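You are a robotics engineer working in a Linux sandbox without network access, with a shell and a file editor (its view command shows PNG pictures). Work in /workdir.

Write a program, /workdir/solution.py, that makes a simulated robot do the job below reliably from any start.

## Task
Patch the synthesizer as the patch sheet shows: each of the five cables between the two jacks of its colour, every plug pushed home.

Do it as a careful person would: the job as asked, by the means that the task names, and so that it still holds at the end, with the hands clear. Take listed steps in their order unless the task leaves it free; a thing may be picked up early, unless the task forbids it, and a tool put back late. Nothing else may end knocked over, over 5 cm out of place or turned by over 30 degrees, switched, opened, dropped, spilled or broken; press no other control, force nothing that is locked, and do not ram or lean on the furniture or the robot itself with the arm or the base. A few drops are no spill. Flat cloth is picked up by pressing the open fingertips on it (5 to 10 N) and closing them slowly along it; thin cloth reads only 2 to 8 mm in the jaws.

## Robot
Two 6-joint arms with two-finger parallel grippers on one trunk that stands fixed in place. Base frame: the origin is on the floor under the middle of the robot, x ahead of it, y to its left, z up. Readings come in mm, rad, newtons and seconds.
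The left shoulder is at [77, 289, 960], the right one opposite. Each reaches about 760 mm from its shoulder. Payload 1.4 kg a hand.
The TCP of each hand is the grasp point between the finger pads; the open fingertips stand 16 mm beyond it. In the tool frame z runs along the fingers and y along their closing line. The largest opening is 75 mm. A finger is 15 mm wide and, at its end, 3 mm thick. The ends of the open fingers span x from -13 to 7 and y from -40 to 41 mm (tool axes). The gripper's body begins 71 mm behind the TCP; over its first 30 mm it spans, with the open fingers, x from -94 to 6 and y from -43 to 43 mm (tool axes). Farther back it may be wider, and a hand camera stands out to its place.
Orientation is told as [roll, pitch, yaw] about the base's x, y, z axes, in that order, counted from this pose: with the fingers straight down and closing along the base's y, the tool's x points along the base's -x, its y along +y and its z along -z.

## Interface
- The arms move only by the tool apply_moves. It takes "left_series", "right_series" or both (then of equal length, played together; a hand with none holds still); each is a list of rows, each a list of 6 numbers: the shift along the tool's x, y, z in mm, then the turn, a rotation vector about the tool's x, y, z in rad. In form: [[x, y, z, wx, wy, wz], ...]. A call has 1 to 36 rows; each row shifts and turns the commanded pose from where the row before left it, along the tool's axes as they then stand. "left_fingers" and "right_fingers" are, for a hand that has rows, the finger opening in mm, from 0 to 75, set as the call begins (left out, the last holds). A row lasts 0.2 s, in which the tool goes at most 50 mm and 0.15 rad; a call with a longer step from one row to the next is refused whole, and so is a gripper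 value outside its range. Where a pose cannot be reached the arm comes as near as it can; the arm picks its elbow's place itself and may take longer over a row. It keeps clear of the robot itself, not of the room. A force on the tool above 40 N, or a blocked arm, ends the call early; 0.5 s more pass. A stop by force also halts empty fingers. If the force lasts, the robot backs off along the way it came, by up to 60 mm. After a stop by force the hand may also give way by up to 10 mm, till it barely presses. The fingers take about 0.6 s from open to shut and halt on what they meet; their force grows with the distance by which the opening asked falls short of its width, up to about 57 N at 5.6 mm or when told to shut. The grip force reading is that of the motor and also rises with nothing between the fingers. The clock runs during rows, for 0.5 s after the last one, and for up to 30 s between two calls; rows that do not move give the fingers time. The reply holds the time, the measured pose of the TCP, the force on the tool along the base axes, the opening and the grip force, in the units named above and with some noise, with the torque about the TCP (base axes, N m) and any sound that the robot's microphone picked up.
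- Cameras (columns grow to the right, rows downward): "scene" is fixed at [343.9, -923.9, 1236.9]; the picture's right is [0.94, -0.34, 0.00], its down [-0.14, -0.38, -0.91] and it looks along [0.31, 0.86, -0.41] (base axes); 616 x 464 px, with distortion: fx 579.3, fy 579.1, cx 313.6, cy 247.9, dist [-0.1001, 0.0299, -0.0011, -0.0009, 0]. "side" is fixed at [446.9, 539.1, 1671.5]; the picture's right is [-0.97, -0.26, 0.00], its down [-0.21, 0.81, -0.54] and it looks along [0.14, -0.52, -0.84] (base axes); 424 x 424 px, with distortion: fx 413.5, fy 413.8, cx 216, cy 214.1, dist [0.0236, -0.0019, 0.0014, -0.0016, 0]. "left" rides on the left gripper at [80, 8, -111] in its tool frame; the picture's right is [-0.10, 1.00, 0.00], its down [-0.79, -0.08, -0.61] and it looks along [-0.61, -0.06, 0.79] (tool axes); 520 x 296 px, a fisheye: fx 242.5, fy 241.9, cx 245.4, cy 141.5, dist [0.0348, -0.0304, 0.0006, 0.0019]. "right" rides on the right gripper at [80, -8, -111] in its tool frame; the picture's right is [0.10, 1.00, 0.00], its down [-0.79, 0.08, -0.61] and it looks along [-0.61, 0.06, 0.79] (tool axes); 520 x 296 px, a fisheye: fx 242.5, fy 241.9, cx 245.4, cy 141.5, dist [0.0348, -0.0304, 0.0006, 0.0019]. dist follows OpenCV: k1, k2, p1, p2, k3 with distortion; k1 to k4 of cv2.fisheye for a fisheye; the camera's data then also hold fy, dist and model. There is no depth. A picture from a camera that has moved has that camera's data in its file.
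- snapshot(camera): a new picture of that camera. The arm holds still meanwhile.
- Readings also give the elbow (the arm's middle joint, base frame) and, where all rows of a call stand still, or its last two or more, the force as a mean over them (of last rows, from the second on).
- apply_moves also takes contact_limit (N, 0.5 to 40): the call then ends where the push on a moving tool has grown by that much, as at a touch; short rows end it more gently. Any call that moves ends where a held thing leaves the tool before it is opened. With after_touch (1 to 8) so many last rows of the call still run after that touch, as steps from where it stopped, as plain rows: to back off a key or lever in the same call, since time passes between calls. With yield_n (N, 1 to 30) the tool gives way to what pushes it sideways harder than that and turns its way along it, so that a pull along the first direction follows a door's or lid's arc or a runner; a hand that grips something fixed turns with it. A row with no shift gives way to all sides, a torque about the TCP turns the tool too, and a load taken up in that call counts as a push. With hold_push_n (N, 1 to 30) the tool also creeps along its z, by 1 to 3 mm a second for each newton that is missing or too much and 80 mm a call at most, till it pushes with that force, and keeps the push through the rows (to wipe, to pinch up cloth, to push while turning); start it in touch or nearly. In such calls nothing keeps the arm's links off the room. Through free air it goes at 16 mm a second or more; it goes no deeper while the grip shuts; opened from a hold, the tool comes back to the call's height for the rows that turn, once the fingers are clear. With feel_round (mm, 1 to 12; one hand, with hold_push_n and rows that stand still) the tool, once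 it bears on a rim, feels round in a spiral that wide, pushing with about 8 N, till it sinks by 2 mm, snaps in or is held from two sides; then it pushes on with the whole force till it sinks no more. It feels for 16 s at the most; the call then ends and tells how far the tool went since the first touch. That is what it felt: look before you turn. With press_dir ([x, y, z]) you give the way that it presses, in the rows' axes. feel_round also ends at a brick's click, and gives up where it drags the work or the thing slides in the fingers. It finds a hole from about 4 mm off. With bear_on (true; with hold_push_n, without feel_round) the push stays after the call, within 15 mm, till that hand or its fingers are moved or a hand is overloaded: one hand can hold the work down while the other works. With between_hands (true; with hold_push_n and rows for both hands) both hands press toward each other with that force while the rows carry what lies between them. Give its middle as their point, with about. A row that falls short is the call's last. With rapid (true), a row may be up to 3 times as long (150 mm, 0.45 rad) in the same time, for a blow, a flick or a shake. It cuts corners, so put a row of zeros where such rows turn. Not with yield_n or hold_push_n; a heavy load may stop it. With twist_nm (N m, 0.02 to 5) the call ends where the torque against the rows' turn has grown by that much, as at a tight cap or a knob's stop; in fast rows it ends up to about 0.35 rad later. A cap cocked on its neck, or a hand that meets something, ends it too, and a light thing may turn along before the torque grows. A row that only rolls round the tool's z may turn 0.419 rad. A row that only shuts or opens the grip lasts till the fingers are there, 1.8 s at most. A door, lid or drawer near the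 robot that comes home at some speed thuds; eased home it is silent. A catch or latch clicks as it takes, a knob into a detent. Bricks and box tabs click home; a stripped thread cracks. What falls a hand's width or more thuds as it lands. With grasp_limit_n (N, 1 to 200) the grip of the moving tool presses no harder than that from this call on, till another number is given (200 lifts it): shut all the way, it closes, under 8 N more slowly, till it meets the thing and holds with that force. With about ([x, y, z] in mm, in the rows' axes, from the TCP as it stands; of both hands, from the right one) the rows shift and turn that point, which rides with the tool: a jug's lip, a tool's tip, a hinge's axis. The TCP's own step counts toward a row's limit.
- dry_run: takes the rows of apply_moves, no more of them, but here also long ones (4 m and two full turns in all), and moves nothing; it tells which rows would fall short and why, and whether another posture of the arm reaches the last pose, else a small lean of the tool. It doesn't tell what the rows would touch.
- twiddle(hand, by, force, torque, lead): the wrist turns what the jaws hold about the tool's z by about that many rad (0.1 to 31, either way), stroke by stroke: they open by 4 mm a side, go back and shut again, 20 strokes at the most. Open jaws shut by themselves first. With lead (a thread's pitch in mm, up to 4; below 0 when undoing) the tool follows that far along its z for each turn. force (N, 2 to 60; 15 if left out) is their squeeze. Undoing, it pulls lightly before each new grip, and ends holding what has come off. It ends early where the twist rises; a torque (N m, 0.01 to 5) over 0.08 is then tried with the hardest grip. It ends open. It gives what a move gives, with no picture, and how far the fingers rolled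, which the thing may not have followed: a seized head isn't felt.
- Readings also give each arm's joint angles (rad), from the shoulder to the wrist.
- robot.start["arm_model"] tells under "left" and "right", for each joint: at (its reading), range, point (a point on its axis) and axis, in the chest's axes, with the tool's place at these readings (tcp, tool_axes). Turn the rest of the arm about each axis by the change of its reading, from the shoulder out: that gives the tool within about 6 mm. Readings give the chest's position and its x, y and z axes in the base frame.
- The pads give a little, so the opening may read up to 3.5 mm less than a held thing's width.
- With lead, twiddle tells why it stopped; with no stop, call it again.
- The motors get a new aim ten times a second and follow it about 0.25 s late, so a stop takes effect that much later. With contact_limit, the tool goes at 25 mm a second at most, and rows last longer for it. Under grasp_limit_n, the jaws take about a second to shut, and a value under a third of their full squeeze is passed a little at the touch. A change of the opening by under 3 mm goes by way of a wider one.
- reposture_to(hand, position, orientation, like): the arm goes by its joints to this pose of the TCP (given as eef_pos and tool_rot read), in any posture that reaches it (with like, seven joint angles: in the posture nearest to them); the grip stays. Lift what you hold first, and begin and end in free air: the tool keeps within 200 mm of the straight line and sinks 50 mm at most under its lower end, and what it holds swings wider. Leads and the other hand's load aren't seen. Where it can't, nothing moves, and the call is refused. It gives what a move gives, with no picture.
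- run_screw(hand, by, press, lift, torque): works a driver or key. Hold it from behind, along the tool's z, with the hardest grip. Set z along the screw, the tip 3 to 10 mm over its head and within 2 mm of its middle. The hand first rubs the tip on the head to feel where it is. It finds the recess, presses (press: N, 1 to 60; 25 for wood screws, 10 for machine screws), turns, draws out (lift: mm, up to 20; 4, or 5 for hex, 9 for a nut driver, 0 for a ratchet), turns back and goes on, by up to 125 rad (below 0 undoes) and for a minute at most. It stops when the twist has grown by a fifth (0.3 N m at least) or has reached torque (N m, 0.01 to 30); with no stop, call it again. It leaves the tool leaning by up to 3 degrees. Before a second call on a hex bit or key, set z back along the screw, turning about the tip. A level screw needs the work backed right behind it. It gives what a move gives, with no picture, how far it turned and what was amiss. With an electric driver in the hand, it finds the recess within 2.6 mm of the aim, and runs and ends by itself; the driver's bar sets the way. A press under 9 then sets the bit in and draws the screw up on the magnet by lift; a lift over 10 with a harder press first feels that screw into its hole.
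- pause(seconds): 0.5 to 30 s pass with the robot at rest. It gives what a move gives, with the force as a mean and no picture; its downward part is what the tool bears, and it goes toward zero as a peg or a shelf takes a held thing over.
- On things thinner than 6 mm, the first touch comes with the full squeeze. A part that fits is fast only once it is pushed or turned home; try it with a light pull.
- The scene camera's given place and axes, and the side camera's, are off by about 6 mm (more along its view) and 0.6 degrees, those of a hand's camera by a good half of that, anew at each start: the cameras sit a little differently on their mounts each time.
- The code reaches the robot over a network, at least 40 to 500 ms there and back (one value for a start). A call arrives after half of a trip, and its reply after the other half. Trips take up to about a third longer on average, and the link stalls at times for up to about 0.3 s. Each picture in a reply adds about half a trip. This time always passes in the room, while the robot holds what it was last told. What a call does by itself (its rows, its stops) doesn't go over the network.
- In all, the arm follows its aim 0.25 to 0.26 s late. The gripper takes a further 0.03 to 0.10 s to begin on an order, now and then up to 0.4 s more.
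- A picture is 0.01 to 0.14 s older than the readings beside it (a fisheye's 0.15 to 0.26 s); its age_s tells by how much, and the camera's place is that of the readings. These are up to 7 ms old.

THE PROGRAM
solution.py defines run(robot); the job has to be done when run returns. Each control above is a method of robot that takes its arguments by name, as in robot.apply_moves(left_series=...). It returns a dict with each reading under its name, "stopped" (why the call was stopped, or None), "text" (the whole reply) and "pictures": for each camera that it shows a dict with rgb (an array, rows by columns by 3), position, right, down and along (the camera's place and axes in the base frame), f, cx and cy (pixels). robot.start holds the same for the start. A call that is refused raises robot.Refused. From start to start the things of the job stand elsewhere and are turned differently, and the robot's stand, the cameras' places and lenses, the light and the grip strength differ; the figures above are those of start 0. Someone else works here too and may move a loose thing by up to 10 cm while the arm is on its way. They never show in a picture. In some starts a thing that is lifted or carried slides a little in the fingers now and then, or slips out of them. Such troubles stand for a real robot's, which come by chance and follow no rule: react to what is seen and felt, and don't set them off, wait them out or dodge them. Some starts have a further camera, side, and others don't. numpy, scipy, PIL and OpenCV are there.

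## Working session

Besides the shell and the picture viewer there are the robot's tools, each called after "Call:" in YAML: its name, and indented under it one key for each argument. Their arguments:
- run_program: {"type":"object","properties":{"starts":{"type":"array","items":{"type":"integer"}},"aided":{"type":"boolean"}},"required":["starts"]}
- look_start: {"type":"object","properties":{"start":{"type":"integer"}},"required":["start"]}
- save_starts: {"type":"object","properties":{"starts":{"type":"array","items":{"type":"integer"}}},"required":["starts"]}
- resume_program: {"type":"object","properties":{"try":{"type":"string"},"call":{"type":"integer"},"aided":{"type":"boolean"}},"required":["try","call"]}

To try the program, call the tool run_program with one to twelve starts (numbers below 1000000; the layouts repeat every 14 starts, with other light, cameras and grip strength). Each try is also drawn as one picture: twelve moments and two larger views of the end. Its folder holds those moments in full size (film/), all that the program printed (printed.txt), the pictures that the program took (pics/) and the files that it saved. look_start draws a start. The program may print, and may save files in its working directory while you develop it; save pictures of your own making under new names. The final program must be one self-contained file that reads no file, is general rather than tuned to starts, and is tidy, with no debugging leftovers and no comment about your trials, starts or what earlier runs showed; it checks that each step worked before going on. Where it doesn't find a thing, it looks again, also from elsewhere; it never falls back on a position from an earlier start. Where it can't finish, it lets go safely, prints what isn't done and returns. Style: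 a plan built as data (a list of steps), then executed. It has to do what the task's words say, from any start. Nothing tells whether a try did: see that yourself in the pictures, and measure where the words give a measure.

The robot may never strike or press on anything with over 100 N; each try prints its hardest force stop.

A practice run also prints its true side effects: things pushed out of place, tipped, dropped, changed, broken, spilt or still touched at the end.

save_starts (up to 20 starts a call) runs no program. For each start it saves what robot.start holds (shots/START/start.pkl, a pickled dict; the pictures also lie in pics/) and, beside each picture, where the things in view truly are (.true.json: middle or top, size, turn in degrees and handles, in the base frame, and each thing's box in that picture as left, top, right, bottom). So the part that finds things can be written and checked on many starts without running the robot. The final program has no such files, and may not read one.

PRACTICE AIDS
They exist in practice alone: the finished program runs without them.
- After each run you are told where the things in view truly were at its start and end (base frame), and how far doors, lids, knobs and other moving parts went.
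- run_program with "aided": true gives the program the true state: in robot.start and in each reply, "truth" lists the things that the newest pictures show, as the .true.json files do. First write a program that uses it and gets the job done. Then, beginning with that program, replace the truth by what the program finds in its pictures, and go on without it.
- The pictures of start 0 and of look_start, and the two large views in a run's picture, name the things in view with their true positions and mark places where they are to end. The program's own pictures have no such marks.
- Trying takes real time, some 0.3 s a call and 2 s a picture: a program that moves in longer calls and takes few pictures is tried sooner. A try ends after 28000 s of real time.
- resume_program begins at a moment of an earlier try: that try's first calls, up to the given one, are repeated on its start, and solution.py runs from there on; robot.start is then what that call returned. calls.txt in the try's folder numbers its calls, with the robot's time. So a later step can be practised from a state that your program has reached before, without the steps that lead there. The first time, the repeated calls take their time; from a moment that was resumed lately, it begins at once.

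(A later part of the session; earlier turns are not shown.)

View /workdir/dev/m.png

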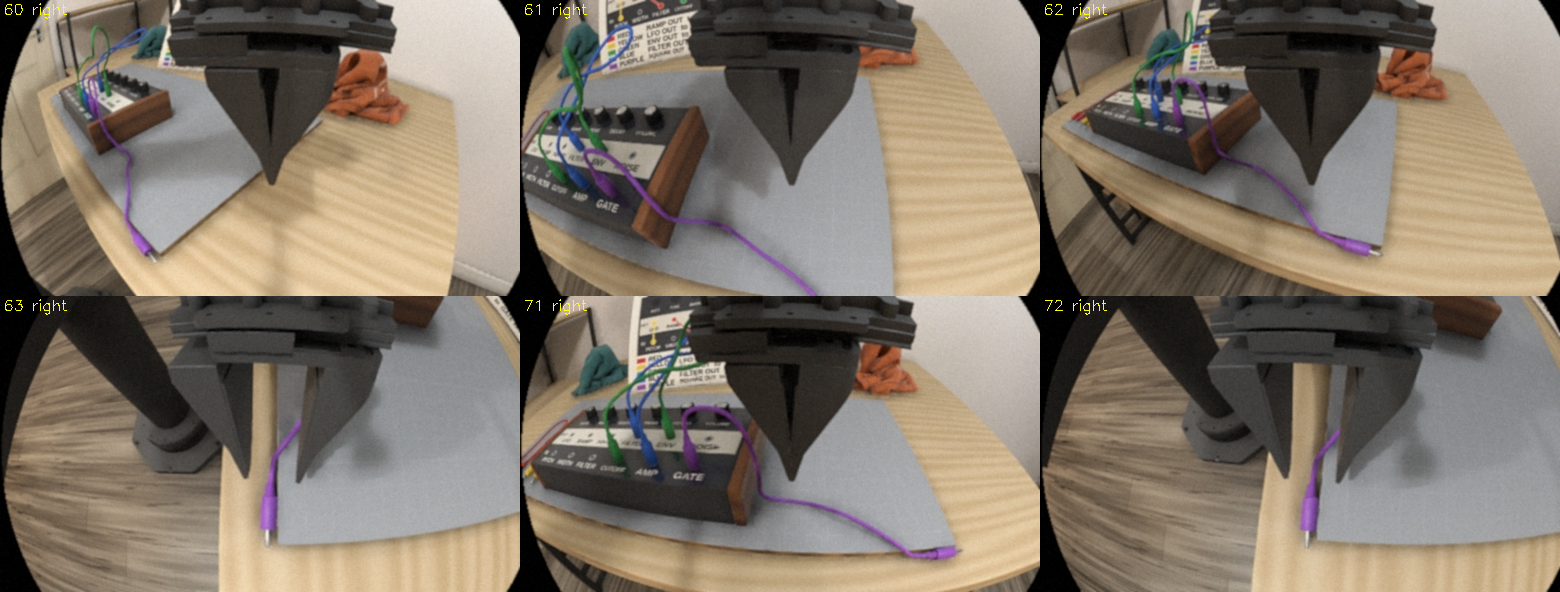

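```bash
cd /workdir; wc -l src/*.py; cat src/a_geo.py src/c_arm.py
```

```text
   158 src/a_geo.py
   266 src/b_cam.py
   201 src/c_arm.py
   428 src/d_world.py
    47 src/e_sheet.py
   258 src/e_sight.py
    83 src/e_upright.py
   512 src/f_plan.py
   801 src/g_work.py
   115 src/z_run.py
  2869 total
"""Patch the synthesizer as its patch sheet shows.

Lengths are mm and angles rad, unless a name or comment says degrees. The panel frame has its origin on the
panel in the middle of the OUT row; x points to the knobs, y to the left, z up.
"""
import contextlib
import functools
import heapq
import itertools
from collections import Counter, namedtuple

import cv2
import numpy as np
from scipy import ndimage
from scipy.optimize import least_squares
from scipy.spatial import KDTree
from scipy.spatial.distance import cdist
from scipy.spatial.transform import Rotation

HANDS = ("left", "right")
UP = np.array([0., 0., 1.])
DOWN_POSE = np.diag([-1., 1., -1.])
rad = np.radians


class Trouble(Exception):
    """A step did not work."""


class Blocked(Trouble):
    """A step cannot be done as things lie now."""


# ---------------------------------------------------------------- geometry

def unit(v):
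    v = np.asarray(v, float)
    return v / np.maximum(np.linalg.norm(v, axis=-1, keepdims=True), 1e-12)


def norm(v):
    return np.linalg.norm(v, axis=-1)


def rot(v):
    angle = np.sqrt(v[0] ** 2 + v[1] ** 2 + v[2] ** 2)
    if angle < 1e-12:
        return np.eye(3)
    k = np.array([[0, -v[2], v[1]], [v[2], 0, -v[0]], [-v[1], v[0], 0]]) / angle
    return np.eye(3) + np.sin(angle) * k + (1 - np.cos(angle)) * k @ k


def rotvec(R):
    return Rotation.from_matrix(R).as_rotvec()


def wrap(angle):
    return (angle + np.pi) % (2 * np.pi) - np.pi


def heading(angle):
    return np.array([np.cos(angle), np.sin(angle), 0.])


def azimuth(v):
    return np.arctan2(v[1], v[0])


class Pose:
    """A rigid transform."""

    def __init__(self, p=(0, 0, 0), R=None):
        self.p = np.array(p, float)
        self.R = np.eye(3) if R is None else R

    def __matmul__(self, other):
        if isinstance(other, Pose):
            return Pose(self.p + self.R @ other.p, self.R @ other.R)
        return np.asarray(other, float) @ self.R.T + self.p

    def inv(self):
        return Pose(-self.p @ self.R, self.R.T)

    def shifted(self, by):
        return Pose(self.p + by, self.R)

    def nudged(self, d):
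        """Shifted by d[:3] and turned about its own origin by d[3:], both in the parent's axes."""
        return Pose(self.p + d[:3], rot(d[3:]) @ self.R)

    def minus(self, other):
        return np.r_[self.p - other.p, rotvec(self.R @ other.R.T)]


def tool_axes(yaw, tilt):
    """Fingers closing level, turned to the heading yaw and tilted from straight down toward it."""
    return rot([0, 0, yaw]) @ rot([0, -tilt, 0]) @ DOWN_POSE


# ---------------------------------------------------------------- arm kinematics

SHOULDER = {"left": np.array([60., 300., 960.]), "right": np.array([60., -300., 960.])}
JOINT_RANGE = np.array([[-2.58, 2.58], [-1.535, 2.059], [0.035, 3.054],
                        [-1.535, 1.535], [-1.535, 1.535], [-2.059, 2.059]])
UPPER_ARM, FOREARM, WRIST_LINK, WRIST_TO_TCP = 264., np.array([-60., 0., 245.]), 74., np.array([44., 0., 166.3])


def forward(hand, q):
    """The tool's pose, and the places of shoulder, elbow, wrist pitch joint and wrist centre."""
    A = rot([0, 0, q[0]])
    points = [SHOULDER[hand] + A @ [20, 0, 0]]
    for angle, link in zip(q[1:4], ([0, 0, UPPER_ARM], FOREARM, [0, 0, WRIST_LINK])):
        A = A @ rot([0, angle, 0])
        points.append(points[-1] + A @ link)
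    A = A @ rot([-q[4], 0, 0]) @ rot([0, 0, q[5]])
    return Pose(points[-1] + A @ WRIST_TO_TCP, A), np.array(points)


def inverse(hand, pose):
    """Joint angles for a pose (None if too far) and the reach that is left over."""
    wrist = pose.p - pose.R @ WRIST_TO_TCP - SHOULDER[hand]
    swing = azimuth(wrist)
    out, side, z = heading(swing), heading(swing + np.pi / 2), pose.R[:, 2]
    link = unit(z - side * (z @ side))
    joint = wrist - WRIST_LINK * link
    r, h = joint @ out - 20, joint[2]
    span, a, b = np.hypot(r, h), UPPER_ARM, norm(FOREARM)
    if not 60 < span < a + b:
        return None, a + b - span
    lift = np.arctan2(r, h) - np.arccos((a * a + span * span - b * b) / (2 * a * span))
    elbow = np.pi - np.arccos((a * a + b * b - span * span) / (2 * a * b)) + np.arctan2(-FOREARM[0], FOREARM[2])
    x0 = np.cross(side, link)
    roll = np.arctan2(pose.R[:, 0] @ np.cross(z, x0), pose.R[:, 0] @ x0)
    pitch = wrap(np.arctan2(link @ out, link[2]) - lift - elbow)
    return np.array([swing, lift, elbow, pitch, np.arcsin(np.clip(z @ side, -1, 1)), roll]), a + b - span


def within_range(q, margin):
    return q is not None and bool(np.all((q > JOINT_RANGE[:, 0] + margin) & (q < JOINT_RANGE[:, 1] - margin)))


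# Sections of a finger: z, x from, x to, thickness (tool axes).
FINGER = ((16, -5, 6, 3), (-25, -43, 7, 14), (-52, -72, 7, 26), (-54, -94, 7, 28), (-70, -94, 7, 28))


def finger_corners(side, opening):
    return np.array([[[x, side * (opening / 2 + y), z] for x in (x0, x1) for y in (0, thick)]
                     for z, x0, x1, thick in FINGER], float)


def inside_hand(points, opening, margin):
    """Which points (tool frame) lie in the fingers or the gripper's body."""
    x, y, z = np.moveaxis(points, -1, 0)
    levels, backs, fronts, thick = np.array(FINGER[::-1], float).T
    inner = np.where(z > levels[0], opening / 2 - margin, -1)
    return ((z < levels[-1] + margin) & (z > -200) & (x < np.interp(z, levels, fronts) + margin)
            & (x > np.interp(z, levels, backs) - 1.4 * margin)
            & (abs(y) > inner) & (abs(y) < opening / 2 + np.interp(z, levels, thick) + margin))

# ---------------------------------------------------------------- arms

# What is unknown about an arm: six joint offsets, the camera's seat (six numbers), the sag of three joints,
# and a shift of the whole arm.
ARM_SPREAD = np.r_[rad([.4, .4, .3, 3.2, 3.2, 3.2]), [3.] * 3, [rad(.35)] * 3, [rad(.35)] * 3, [2.5] * 3]
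ZEROED_AT = np.array([0, .4, 1.5, np.pi - 1.9, 0, 0])  # the posture in which the offsets do not shift the tool
PLAY = np.diag([.6] * 3 + [rad(.2)] * 3) ** 2
STIFFNESS = 1000 * np.array([250., 400., 250., 14., 17., 17.])  # of the joints, in N mm a rad
STILL, FULL_GRIP = [0.] * 6, 200


def tool_reading(reply, hand):
    turn = Rotation.from_euler("xyz", reply[hand + "_tool_rot"]).as_matrix()
    return Pose(reply[hand + "_eef_pos"], turn @ DOWN_POSE)


def sagged(q, errors):
    """The true joint angles behind the read ones."""
    lean = np.sin(np.cumsum(q[1:4]))
    load = np.array([lean @ [1, .7, .3], lean @ [0, .7, .3], lean[2]])
    return q + errors[:6] + np.r_[0, errors[12:15] * load, 0, 0]


def arm_shift(errors):
    wrist = np.r_[0, 0, 0, errors[3:6]]
    return forward("left", ZEROED_AT)[0].p - forward("left", ZEROED_AT + wrist)[0].p + errors[15:]


def between(a, b, step=35., turn=0.11):
    """Poses from a (left out) straight to b."""
    d = b.minus(a)
    n = max(1, int(np.ceil(max(norm(d[:3]) / step, norm(d[3:]) / turn))))
    return [a.nudged(d * (i + 1) / n) for i in range(n)]


class Ear:
    """Keeps the time, and counts the plugs that are home by their sounds: a snap in, a pop out."""

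    def __init__(self):
        self.snaps, self.home, self.time = 0, 0, 0.

    def listen(self, reply):
        self.time = reply.get("t") or self.time
        for line in reply["text"].splitlines():
            if line.startswith("heard"):
                self.snaps += line.count("snap")
                self.home += line.count("snap") - line.count("pop")
        return reply


class Arm:
    """One arm, moved in true poses: its joint errors are learnt from where its camera sees the panel."""

    def __init__(self, robot, hand, ear, make_way):
        self.robot, self.hand, self.ear, self.make_way = robot, hand, ear, make_way
        self.sightings = []
        self.believe(np.zeros(len(ARM_SPREAD)))
        self.read(robot.start)
        self.lens = View(hand, robot.start["pictures"][hand])
        self.mount = self.reading.inv() @ self.lens.given
        self.reset_command()

    def believe(self, errors):
        self.errors, self.shift = errors, arm_shift(errors)

    def read(self, reply):
        hand = self.hand
        self.angles = j = [float(angle) for angle in reply[hand + "_joint angles"]]
        mirror = -1 if hand == "left" else 1
        self.q = np.array([mirror * j[0], j[1], j[3], j[4], mirror * (np.pi / 2 - j[5]), mirror * j[6]])
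        self.reading = tool_reading(reply, hand)
        self.force = np.array(reply[hand + "_ft_force"], float)
        self.opening = reply[hand + "_gripper_width"]

    def reset_command(self):
        """Make the place where the hand is its command, from which the next rows count."""
        self.command = self.reading
        turn = Rotation.from_matrix(self.reading.R @ DOWN_POSE.T).as_euler("xyz")
        with contextlib.suppress(self.robot.Refused):
            self.read(self.ear.listen(self.robot.reposture_to(
                hand=self.hand, position=self.reading.p.tolist(), orientation=turn.tolist(), like=self.angles)))

    def true_pose(self, q, reading, errors, shift):
        return (forward(self.hand, sagged(q, errors))[0] @ forward(self.hand, q)[0].inv() @ reading).shifted(shift)

    @property
    def pose(self):
        return self.true_pose(self.q, self.reading, self.errors, self.shift)

    @property
    def aim(self):
        """The true pose that the present command stands for."""
        return self.true_pose(self.q, self.command, self.errors, self.shift)

    @property
    def camera(self):
        """The camera's pose in the tool frame."""
        return self.mount.nudged(self.errors[6:12])

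    def joints(self, pose, spare=3., margin=0.03):
        """The joint readings that put the tool at this true pose; None where it is out of reach."""
        model, left_over = inverse(self.hand, pose.shifted(-self.shift))
        if model is None or left_over < spare:
            return None
        real, left_over = inverse(self.hand, pose)
        if left_over < spare or not within_range(real, margin):
            return None
        q = 2 * model - sagged(model, self.errors)
        q += model - sagged(q, self.errors)
        return q if within_range(q, margin) and q[2] > 0.24 + 3 * margin else None

    def misfit(self, errors, drift=Pose()):
        """How far the pictures disagree with these errors, in units of their uncertainty, if the panel drifts so."""
        camera, shift = self.mount.nudged(errors[6:12]), arm_shift(errors)
        return np.concatenate([errors / ARM_SPREAD] + [
            weight @ ((drift @ panel).inv() @ self.true_pose(q, reading, errors, shift) @ camera).minus(seen)
            for q, reading, panel, seen, weight in self.sightings])

    def add_sighting(self, panel, seen, info):
        """Learn from a picture that was taken from the pose seen in the panel frame."""
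        weight = np.linalg.cholesky(np.linalg.inv(np.linalg.inv(info + 1e-4 * np.eye(6)) + PLAY)).T
        self.sightings = self.sightings[:6] + self.sightings[6:][-14:] + [[self.q, self.reading, panel, seen, weight]]
        self.believe(ARM_SPREAD * least_squares(lambda z: self.misfit(z * ARM_SPREAD), self.errors / ARM_SPREAD,
                                                loss="soft_l1", f_scale=2, max_nfev=4).x)

    def rows(self, commands):
        """The rows that lead from the present command through these."""
        return [[float(v) for v in np.r_[(b.p - a.p) @ a.R, rotvec(a.R.T @ b.R)]]
                for a, b in zip([self.command] + commands, commands)]

    def commands(self, poses):
        """The commands, a row apart, that take the tool through these true poses."""
        commands = [self.command]
        for pose in poses:
            q = self.joints(pose, -3, -.02)
            if q is None:
                raise Trouble(f"the {self.hand} arm cannot reach its way")
            commands += between(commands[-1], forward(self.hand, q)[0], 48, 0.145)
        return commands[1:]

    def objection(self, poses):
        """What the robot itself has against this way; empty if nothing."""
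        commands = self.commands(poses)
        rows = self.rows(commands[::-1 - len(commands) // 36][::-1])
        try:
            text = self.ear.listen(self.robot.dry_run(**{self.hand + "_series": rows}))["text"]
        except self.robot.Refused:
            return ""
        return text if "fall short" in text else ""

    def play(self, poses, fingers=None, rest=1, **options):
        """Go through these true poses, a row each, and stand still for some more."""
        if poses:
            self.make_way(self, poses)
        commands = self.commands(poses)
        rows = self.rows(commands) + [STILL] * rest
        options.update({} if fingers is None else {self.hand + "_fingers": float(fingers)})
        for first in range(0, len(rows), 36):
            try:
                reply = self.robot.apply_moves(**{self.hand + "_series": rows[first:first + 36]}, **options)
            except self.robot.Refused as refusal:
                self.reset_command()
                raise Trouble(f"a move was refused: {refusal}")
            self.read(self.ear.listen(reply))
            log(f"  {self.hand} t={reply['t']} rows={len(rows)} at={self.pose.p} err={self.reading.p - ([self.command] + commands)[-1].p} F={self.force} w={self.opening} {options} g={reply[self.hand + '_grip_force']} {reply['stopped'] or ''}")  # DEV
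            if reply["stopped"] or "out of reach" in reply["text"]:
                self.reset_command()
                raise Trouble(f"the {self.hand} arm was stopped: {reply['stopped'] or 'out of reach'}")
        self.command = commands[-1] if commands else self.command

    def follow(self, poses, step, **options):
        """Go through these poses in steps of at most this length."""
        self.play([pose for a, b in zip([self.aim] + poses, poses) for pose in between(a, b, step)], **options)

    def line(self, target, step=35., **options):
        self.follow([target], step, **options)

    def grip(self, opening, limit=FULL_GRIP):
        self.play([], fingers=opening, rest=5 + 2 * (limit < FULL_GRIP), grasp_limit_n=limit)

    def approach(self, target, way, tolerance, trim=0.):
        """Come to a pose, always along the same way, till it is met. Gives the shift that the command needs."""
        for _ in range(3):
            lead_in = between(self.aim, target.shifted(trim + 12 * way), 15)
            self.play(lead_in + [target.shifted(trim + d * way) for d in (8, 5, 2, 0)], rest=2)
            error = target.p - self.pose.p
            trim = trim + .8 * error
            if norm(error - way * (error @ way)) < tolerance:
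                break
        return trim

    def pressing(self, pose, point, force):
        """The pose to command so that the soft joints, at this pose, press a point of the tool straight down."""
        q = inverse(self.hand, pose)[0]
        if q is None:
            raise Trouble(f"the {self.hand} arm cannot reach its way")
        heights = [(forward(self.hand, q + d)[0] @ point)[2] for d in np.vstack([np.zeros(6), 1e-4 * np.eye(6)])]
        bend = -force * (np.array(heights[1:]) - heights[0]) / 1e-4 / STIFFNESS
        poses = (forward(self.hand, q + share * bend)[0] for share in (1, .7, .4))
        return next((bent for bent in poses if self.joints(bent, 0, 0) is not None), pose)
```

```bash
cd /workdir; cat src/d_world.py
```

```text
# ---------------------------------------------------------------- the room

PIN, BODY, RELIEF = 14., 24., 10.
MIDDLE, PLUG_LENGTH = PIN + BODY / 2, PIN + BODY + RELIEF
PLUG_RADIUS, PIN_RADIUS, CABLE_RADIUS = 6., 1.75, 2.
HOME, ENTERED = -13.5, -8.  # the heights of a pin's tip over the panel: pushed home, and just standing by itself

# Boxes in the panel frame.
CASE = np.array([[-75., -172., -PANEL_HEIGHT], [79., 172., 3.]])
KNOBS = np.array([[42., -132., 0.], [68., 132., 17.]])
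# Boxes in the table frame, which is where the panel stands at first.
MAT = np.array([[-95., -392., -200.], [260., 392., -PANEL_HEIGHT]])
TABLE = np.array([[-155., -900., -200.], [900., 900., -PANEL_HEIGHT - 9]])
BEYOND_MAT = np.array([[[270., -600., -60.], [600., 600., 200.]], [[230., 410., -60.], [600., 700., 50.]],
                       [[230., -700., -60.], [600., -410., 50.]]])
# The robot's own trunk, in the base frame.
TRUNK = np.array([[[-150., -432., 795.], [172., 432., 860.]], [[10., 255., 860.], [110., 345., 1000.]],
                  [[10., -345., 860.], [110., -255., 1000.]]])


def box_distance(points, box):
    off = np.maximum(box[0] - points, points - box[1])
    return norm(np.maximum(off, 0)) + np.minimum(off.max(-1), 0)


def box_crossed(box, start, ends):
    """Whether the line from the start to each end passes through the box."""
    way = np.where(abs(ends - start) < 1e-9, 1e-9, ends - start)
    crossings = np.array([(corner - start) / way for corner in box])
    enter, leave = crossings.min(0).max(-1), crossings.max(0).min(-1)
    return (enter < leave) & (enter < 1) & (leave > 0)


def screened(panel, eye, points):
    """Whether the synthesizer or the robot's trunk stands between the eye and each point."""
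    return (box_crossed(CASE + [[-1, -1, 0], [1, 1, -4]], panel.inv() @ eye, panel.inv() @ points)
            | box_crossed(TRUNK[0], eye, points))


def seated_box(jack):
    return jack_place(jack) + np.array([[-6.5, -6.5, 0], [6.5, 6.5, BODY + RELIEF / 2]])


def loop_box(jack):
    """The room that the cable of a seated plug takes."""
    return jack_place(jack) + np.array([[-25., -35., -200.], [100., 35., 165.]])


@functools.lru_cache(maxsize=200)
def hand_shape(hand, opening):
    """Points that span the hand (tool frame), their radii, and which of them are fingertips."""
    fingers = np.concatenate([finger_corners(side, opening) for side in (-1, 1)], 1)
    fingers = np.concatenate([fingers, np.linspace(fingers[0], fingers[1], 5)[1:-1], fingers[1:3].mean(0)[None]])
    fingers = fingers.reshape(-1, 3)
    body = list(itertools.product((-94, -44, 6), (-43, 0, 43), (-71, -101)))
    stick = np.linspace([80, 8 if hand == "left" else -8, -121], [0, 0, -121], 5)
    wrist = [[-44, 0, z] for z in (-130, -165, -200)]
    points = np.concatenate([fingers, body, stick, wrist])
    radii = np.r_[np.zeros(len(fingers) + len(body)), 15, [6] * 4, 30, 34, 38]
    return points, radii, points[:, 2] > -30


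def arm_shape(arm, q, opening):
    """Balls that cover the whole arm in the base frame, from the shoulder out."""
    tool, joints = forward(arm.hand, sagged(q, arm.errors))
    tool, joints = tool.shifted(arm.shift), joints + np.outer([0, .5, 1, 1], arm.shift)
    points, radii, _ = hand_shape(arm.hand, round(opening))
    links = np.concatenate([np.linspace(a, b, 6) for a, b in zip(joints[:-1], joints[1:])])
    return np.concatenate([links, tool @ points]), np.r_[[42] * len(links), radii + 4]


def in_open_view(lens, pixels, margin):
    """Whether these pixels of a hand's camera lie inside its picture and clear of its own narrow fingers."""
    u, v = pixels[..., 0] - lens.c[0], pixels[..., 1] - lens.c[1]
    inside = (v > margin - lens.c[1]) & (np.hypot(u, v) < lens.f[0] - margin) & (v < lens.c[1] - margin)
    return inside & (v < -32 - margin + np.maximum(abs(u) - 30, 0) * 1.2)


class Bench:
    """What is known about the workplace, and the means to look and to travel in it."""

    def __init__(self, robot):
        self.robot, self.ear = robot, Ear()
        self.arms = {hand: Arm(robot, hand, self.ear, self.make_way) for hand in HANDS}
        self.fixed = [name for name in robot.start["pictures"] if name not in HANDS]
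        self.face = Face()
        self.greys = {name: [] for name in robot.start["pictures"]}  # the mat's colour in each camera's pictures
        self.panel, self.table, self.calibrated = None, None, False
        self.hints = []  # postures from which the panel seemed to stand elsewhere, and where
        self.seated = {}  # the colour in each jack that holds a plug
        self.holder = None  # the arm that holds a plug or a cable
        self.trail = []  # the way along which it has carried that

    def other(self, arm):
        return self.arms[HANDS[arm.hand == "left"]]

    @property
    def mat(self):
        return self.panel.p[2] - PANEL_HEIGHT

    # -- looking

    def picture(self, name):
        """A new picture, a hand's posed by its arm."""
        view = View(name, self.ear.listen(self.robot.snapshot(camera=name))["pictures"][name])
        if name in HANDS:
            view.pose = self.arms[name].pose @ self.arms[name].camera
        for arm in self.arms.values():
            view.hide_hand(arm.pose, arm.opening, 6 if arm.hand == name else 4)
        dump(view, self)  # DEV
        if self.panel:
            self.balance(view)
        return view

    def in_sight(self, view, points):
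        return (view.sample(view.clear, view.project(points)) > 0) & ~screened(self.panel, view.pose.p, points)

    def balance(self, view):
        """Take the camera's colour cast out of a picture: the mat is grey."""
        points, greys = self.table @ plane_grid(*MAT.T[:2], 10, -PANEL_HEIGHT), self.greys[view.name]
        rgb = view.sample(view.rgb, view.project(points))[self.in_sight(view, points)] + 1.
        if len(rgb) > 150:
            greys.append(np.median(rgb / rgb[:, 1:2], 0))
        view.grey, view.colours = np.median(greys or [view.grey], 0), {}

    def search_panel(self, view):
        """Look for the panel all over the picture: its pose in the base frame, or None."""
        middle = Pose([480, 0, SHOULDER["left"][2] - 170])
        turns = rad(np.arange(-90, 91, 5))
        _, pose = self.face.search(view, middle.inv() @ view.pose, 320, turns, (.84, .92, 1, 1.09, 1.2), 4.)
        _, pose = self.face.search(view, pose, 30, rad(np.arange(-4, 5, 2)), (.96, 1, 1.04))
        found = self.face.register(view, pose, (25, .02 if view.name in self.fixed else .1))
        log("search", view.name, found and len(found[2]))  # DEV
        if found is None or len(found[2]) < 8:
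            return None
        panel = view.pose @ found[0].inv()
        return Pose(panel.p, rot([0, 0, azimuth(panel.R[:, 0])]))

    def find_panel(self, views):
        for view in itertools.chain(views, map(self.picture, HANDS)):
            self.panel = self.table = self.search_panel(view)
            if self.panel:
                return
        raise Trouble("the synthesizer is not in sight")

    def look(self, arm):
        """A hand's picture, posed by the panel if that is in view. It shows also if the synthesizer has been moved."""
        view = self.picture(arm.hand)
        guess, found = self.panel.inv() @ view.pose, None

        def drift():
            """Where the picture puts the panel, against where it is thought to be: along the table, and otherwise."""
            d = (view.pose @ found[0].inv()).minus(self.panel)
            return max(norm(d[:2]), 150 * abs(d[5])), max(abs(d[2]), 150 * norm(d[3:5]))

        if self.calibrated:
            found = self.face.register(view, guess, (3, .02))
        if found is None or max(drift()) > 5:
            found = None
            if in_open_view(view, view.project(self.panel @ JACK_PLACES), 10).sum() > 5:
                margin, turns, scales = (120, range(-30, 31, 3), [1]) if self.calibrated else (60, range(-12, 13, 3), (.9, 1, 1.1))
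                _, guess = self.face.search(view, guess, margin, rad(turns), scales)
                found = self.face.register(view, guess, (15, .1), (16, 10, 6, 3, 3))
            if found and self.calibrated and max(drift()) > 5:
                log("DRIFT", drift(), len(found[2]))  # DEV
                if len(found[2]) < 12 or drift()[1] > 9:
                    return view
                if drift()[0] > 5:
                    self.suspect_move(arm, view.pose @ found[0].inv(), drift()[0] > 20 and len(found[2]) > 15)
        log("look", arm.hand, found and (len(found[2]), (view.pose @ found[0].inv()).minus(self.panel) * [1, 1, 1, 57.3, 57.3, 57.3]))  # DEV
        if found:
            seen, info, points = found
            if self.calibrated and drift()[0] > 12:
                return view
            if drift()[0] < 3.5:
                self.hints = []
            view.pose, view.doubt = self.panel @ seen, max(.6, 12 / (len(points) + 3))
            if len(points) >= (30 if self.face.learnt else 10) and not self.seated and not self.holder:
                self.face.learn(view, seen)
            if len(points) >= 10 and not self.hints:
                arm.add_sighting(self.panel, seen, info)
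        return view

    def suspect_move(self, arm, place, plain):
        """Take the synthesizer to stand at this new place if that is plain, or once three postures agree on it."""
        self.hints = [(q, hint) for q, hint in self.hints
                      if norm(q - arm.q) > .3 and norm(hint.minus(place) * [1, 1, 0, 0, 0, 150]) < 6] + [(arm.q, place)]
        if plain or len(self.hints) > 2:
            log("MOVED", place.minus(self.panel))  # DEV
            self.panel, self.hints = Pose([*place.p[:2], self.panel.p[2]], rot([0, 0, azimuth(place.R[:, 0])])), []

    def settle_frames(self):
        """Fit the panel's place together with both arms' errors."""
        arms, n = list(self.arms.values()), len(ARM_SPREAD)

        def drift(z):
            return self.panel.nudged(np.r_[20 * z[:3], 0, 0, .04 * z[3]]) @ self.panel.inv()

        def misfit(z):
            return np.concatenate([z[:4]] + [arm.misfit(z[4 + i * n:4 + (i + 1) * n] * ARM_SPREAD, drift(z))
                                             for i, arm in enumerate(arms)])

        start = np.concatenate([np.zeros(4)] + [arm.errors / ARM_SPREAD for arm in arms])
        z = least_squares(misfit, start, loss="soft_l1", f_scale=2, max_nfev=15).x
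        log("rms", np.std(misfit(z)))  # DEV
        shift = drift(z)
        for i, arm in enumerate(arms):
            arm.believe(z[4 + i * n:4 + (i + 1) * n] * ARM_SPREAD)
            for sighting in arm.sightings:
                sighting[2] = shift @ sighting[2]
            log("errors", arm.hand, np.degrees(arm.errors[:6]), arm.errors[6:9], np.degrees(arm.errors[9:15]), arm.errors[15:], arm.shift)  # DEV
        self.panel = self.table = shift @ self.panel
        self.calibrated = True
        log("panel", self.panel.p, np.degrees(azimuth(self.panel.R[:, 0])), "TRUE", true_panel(self) and true_panel(self).p)  # DEV

    # -- room to move

    def clearance(self, arm, pose, opening):
        """How far the fingertips stay from the things on the table, and the rest of the hand from the table too."""
        points, radii, tips = hand_shape(arm.hand, round(opening))
        things = ((self.table, [MAT, TABLE, *BEYOND_MAT]), (self.panel, [CASE, KNOBS, *map(seated_box, self.seated)]))
        gaps = np.hstack([box_distance((frame.inv() @ pose @ points)[:, None], np.swapaxes(boxes, 0, 1)) for frame, boxes in things])
        return gaps[tips, 2:].min(), (gaps.min(1) - radii)[~tips].min()

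    def off_loops(self, arm, pose, opening):
        """How far the hand stays from the cables that stand up from the panel."""
        points, radii, _ = hand_shape(arm.hand, round(opening))
        local = self.panel.inv() @ pose @ points
        return min([(box_distance(local, loop_box(jack)) - radii).min() for jack in self.seated], default=99.)

    def off_trunk(self, arm, q, opening):
        balls, radii = (part[9:] for part in arm_shape(arm, q, opening))
        return (box_distance(balls[:, None], TRUNK.swapaxes(0, 1)).min(1) - radii).min()

    def off_other_arm(self, arm, q, opening):
        other = self.other(arm)
        (mine, r), (theirs, s) = arm_shape(arm, q, opening), arm_shape(other, other.q, other.opening)
        r, s = (radii + 10 * (radii > 30) for radii in (r, s))  # the wrist's motors stand out
        return (cdist(mine, theirs) - r[:, None] - s).min()

    def links_apart(self, arm, q, other_q):
        """How far each arm's links stay from the other arm in these postures."""
        (mine, r), (theirs, s) = arm_shape(arm, q, 20), arm_shape(self.other(arm), other_q, 20)
        return (cdist(mine, theirs) - r[:, None] - s - 20)[(r > 30)[:, None] | (s > 30)].min()

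    def can_take(self, arm, pose, opening, spare=3., margin=.03):
        """Whether the arm reaches this pose clear of the trunk."""
        q = arm.joints(pose, spare, margin)
        return q is not None and self.off_trunk(arm, q, opening) > 4

    def raised(self, arm, pose, height, opening):
        """A pose so much higher, pitched up or drawn in as far as the arm needs it."""
        outward = heading(azimuth(pose.p - SHOULDER[arm.hand]))
        for pitch, back in itertools.product((0, .15, .3, .5, .8), (0, 30, -30, 60, 100)):
            tried = Pose(pose.p + height * UP - back * outward, rot(pitch * np.cross(outward, UP)) @ pose.R)
            if self.can_take(arm, tried, opening):
                return tried
        return pose

    def route(self, arm, target, opening, load=None):
        """Poses that lead to the target clear of everything: straight, by the joints, over the top or round the front."""
        start = arm.aim

        def by_joints(a, b):
            qa, qb = (inverse(arm.hand, pose)[0] for pose in (a, b))
            if qa is None or qb is None:
                return between(a, b)
            n = int(max(abs(qb - qa).max() / .08, len(between(a, b))))
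            return [forward(arm.hand, q)[0] for q in np.linspace(qa, qb, n + 2)[1:]]

        def gaps(pose):
            points = self.panel.inv() @ pose @ np.array([[0, 0, 16], [0, 0, 16] if load is None else load])
            over_plugs = box_distance(points, CASE + [[0, 0, 0], [0, 0, 45 if self.seated else 15]]).min()
            return np.array([min(*self.clearance(arm, pose, opening), points[:, 2].min() + PANEL_HEIGHT),
                             over_plugs + 10, self.off_loops(arm, pose, opening) - 20])

        def brushing(path):
            """How much too near the path comes to the standing cables; without end if it comes near anything else."""
            worst = 0.
            for pose in path[len(path) // 2:] + path[:len(path) // 2]:
                short = np.min([[25] * 3] + [g - 2 + .35 * norm(pose.p - p) for p, g in ends], 0) - gaps(pose)
                if short[:2].max() > 0:
                    return np.inf
                worst = max(worst, short[2])
            return worst

        def possible(pose):
            q = arm.joints(pose, 0.5, 0.01)
            return q is not None and self.off_trunk(arm, q, opening) >= 0 and self.off_other_arm(arm, q, opening) >= 12

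        def legs(pose):
            """Ways out from an end of the route: their lengths, how much they brush, and their poses."""
            yield 0, 0, [pose]
            for rise, front in [(50, 0), (100, 0), (160, 0)] + [(15, 45), (15, 90), (70, 120), (240, 0)] * bool(self.seated):
                leg = between(pose, self.raised(arm, pose.shifted(-front * self.panel.R[:, 0]), rise, opening))
                if all(map(possible, leg)):
                    yield np.hypot(rise, front), brushing(leg), [pose] + leg

        def paths():
            """The possible ones, by length and brushing; the middle of each is worked out only when its turn comes."""
            queue, count = [], itertools.count()
            for (length, worst, out), (more, other, back), middle in itertools.product(legs(start), legs(target), (between, by_joints)):
                base = (length + more) / 20
                heapq.heappush(queue, (base + max(worst, other), next(count), base, None, middle, out, back))
            while queue:
                cost, _, base, path, middle, out, back = heapq.heappop(queue)
                if cost == np.inf:
                    return
                if path is None:
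                    path = middle(out[-1], back[-1])
                    heapq.heappush(queue, (max(cost, base + brushing(path)), next(count), base, path, middle, out, back))
                elif all(map(possible, path[len(path) // 2:] + path[:len(path) // 2])):
                    if cost - base > 10: log("brushing route", round(cost - base))  # DEV
                    yield out[1:] + path + back[-2::-1]

        ends = [(pose.p, gaps(pose)) for pose in (start, target)]
        return next((path for path in itertools.islice(paths(), 6 * possible(target)) if not arm.objection(path)), None)

    def travel(self, arm, target, fingers=None, load=None):
        path = self.route(arm, target, arm.opening if fingers is None else fingers, load)
        if path is None:
            raise Trouble(f"the {arm.hand} arm finds no free way")
        if arm is self.holder:
            self.trail += path
            arm.follow(path, 22, rest=2)
        else:
            arm.play(path, fingers, rest=2)
        if norm(arm.reading.p - arm.command.p) > 25:
            arm.reset_command()
            raise Trouble(f"something holds the {arm.hand} arm back")

    def make_way(self, arm, poses):
        """Park the other arm if it is idle and stands in this one's way."""
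        other, q = self.other(arm), arm.joints(poses[-1], -3, -.02)
        if other is not self.holder and q is not None and self.off_other_arm(arm, arm.q, 20) < 110:
            if self.off_other_arm(arm, q, 12) < 12 or "other arm" in arm.objection(poses):
                self.park(other)

    def park(self, arm):
        side = 1 if arm.hand == "left" else -1
        place = Pose([320, side * 460, self.panel.p[2] + 190], tool_axes(side * .4, 0))
        if norm(arm.pose.p - place.p) > 40:
            self.travel(arm, place)

    # -- places to look from

    def viewpoints(self, arm, spot, worth):
        """Poses of this arm that show a spot, the best first.

        worth(eyes, jacks) rates the camera's places, given how many jacks each has in view.
        """
        outward, options = azimuth(spot - SHOULDER[arm.hand]), []
        places = np.array(list(itertools.product(range(-210, 121, 30), range(-210, 211, 30), (60, 100, 140, 190))), float)
        places += [spot[0], spot[1], self.panel.p[2]]
        over_case = box_distance(self.panel.inv() @ places * [1, 1, 0], CASE) < 40
        places = places[~over_case | (places[:, 2] > self.panel.p[2] + 80)]
        jacks, start = self.panel @ JACK_PLACES, self.panel.inv() @ spot
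        screens = [CASE - [[0, 0, 0], [0, 0, 4]]] + [seated_box(jack) for jack in self.seated]
        screens = [box for box in screens if box_distance(start, box) > 0]
        for yaw, tilt in itertools.product(outward + rad(np.arange(-75, 76, 15)), rad([-15, 0, 15, 30, 45])):
            axes = tool_axes(yaw, tilt)
            eyes, turn = places + axes @ arm.camera.p, axes @ arm.camera.R
            seen = in_open_view(arm.lens, arm.lens.lens((spot - eyes) @ turn), 35)
            tools, eyes = places[seen], eyes[seen]
            shown = in_open_view(arm.lens, arm.lens.lens((jacks - eyes[:, None]) @ turn), 15).sum(1)
            hidden = sum(box_crossed(box, start, self.panel.inv() @ eyes) for box in screens) + box_crossed(TRUNK[0], spot, eyes)
            values = worth(eyes, shown) * .2 ** hidden / norm(spot - SHOULDER[arm.hand]) ** 2
            options += [(values[i], Pose(tools[i], axes)) for i in np.flatnonzero(values > 0)]
        for value, pose in sorted(options, key=lambda option: -option[0]):
            if (self.off_loops(arm, pose, 10) > 15 and self.can_take(arm, pose, 10, 10, .1)
                    and min(self.clearance(arm, pose, 10)) > 35):
                yield value, pose

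    def sees_past_holder(self, arm, camera, spot):
        """Whether the hand that holds a plug leaves the spot and enough of the panel in this camera's view."""
        points = np.vstack([spot, self.panel @ JACK_PLACES])
        lines = self.holder.pose.inv() @ np.linspace(points, camera.p, 60)
        shown = in_open_view(arm.lens, arm.lens.project(points, camera), 15) & ~inside_hand(lines, 12, 2).any(0)
        return shown[0] and shown.sum() > 5

    def view_from_best(self, arms, spot, worth):
        """Take one of these arms to the best place to look at the spot from, and look."""
        options = heapq.merge(*[zip(self.viewpoints(arm, spot, worth), itertools.repeat(arm)) for arm in arms],
                              key=lambda option: -option[0][0])
        tries = 0
        for (_, pose), arm in options:
            if self.holder and not self.sees_past_holder(arm, pose @ arm.camera, spot):
                continue
            try:
                if not self.holder:
                    self.park(self.other(arm))
                if self.off_other_arm(arm, arm.joints(pose), 10) > 35:
                    self.travel(arm, pose, 0 if arm.opening > 12 else None)
                    return self.look(arm)
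            except Trouble:
                tries += 1
                if tries > 10:
                    break
        return None

    def calibrate(self, arm):
        """Show the panel to the hand's camera from postures that differ as much as they can."""
        jacks, options, visited = self.panel @ JACK_PLACES, [], []
        for x, y, z, yaw, tilt in itertools.product(
                (-130, -80, -30, 20), range(-180, 181, 60), (85, 120), range(-80, 81, 40), (-5, 15, 35, 55)):
            pose = self.panel @ Pose([x, y, z], tool_axes(rad(yaw), rad(tilt)))
            camera = pose @ arm.camera
            shown = in_open_view(arm.lens, arm.lens.project(jacks, camera), 22)
            fineness = (shown * (camera.p[2] - jacks[:, 2]) / norm(jacks - camera.p) ** 2).sum()
            if (shown.sum() >= 9 and fineness > .018 and self.can_take(arm, pose, 12, 25, .17)
                    and min(self.clearance(arm, pose, 12)) > 45):
                options.append((pose, arm.joints(pose), shown.sum(), fineness))
        self.park(self.other(arm))
        while options and len(arm.sightings) < 5 and len(visited) < 9:
            if arm.sightings:
                options.sort(key=lambda o: min(norm(o[1] - q) for q in visited) * (o[2] * o[3]) ** .5)
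            else:
                options.sort(key=lambda o: o[2] + 60 * o[3])
            pose, q, *_ = options.pop()
            path = self.route(arm, pose, 12)
            if path:
                visited.append(q)
                arm.play(path, 0, rest=2)
                self.look(arm)
        if len(arm.sightings) < 3:
            raise Trouble(f"the {arm.hand} camera cannot make out the panel")
```

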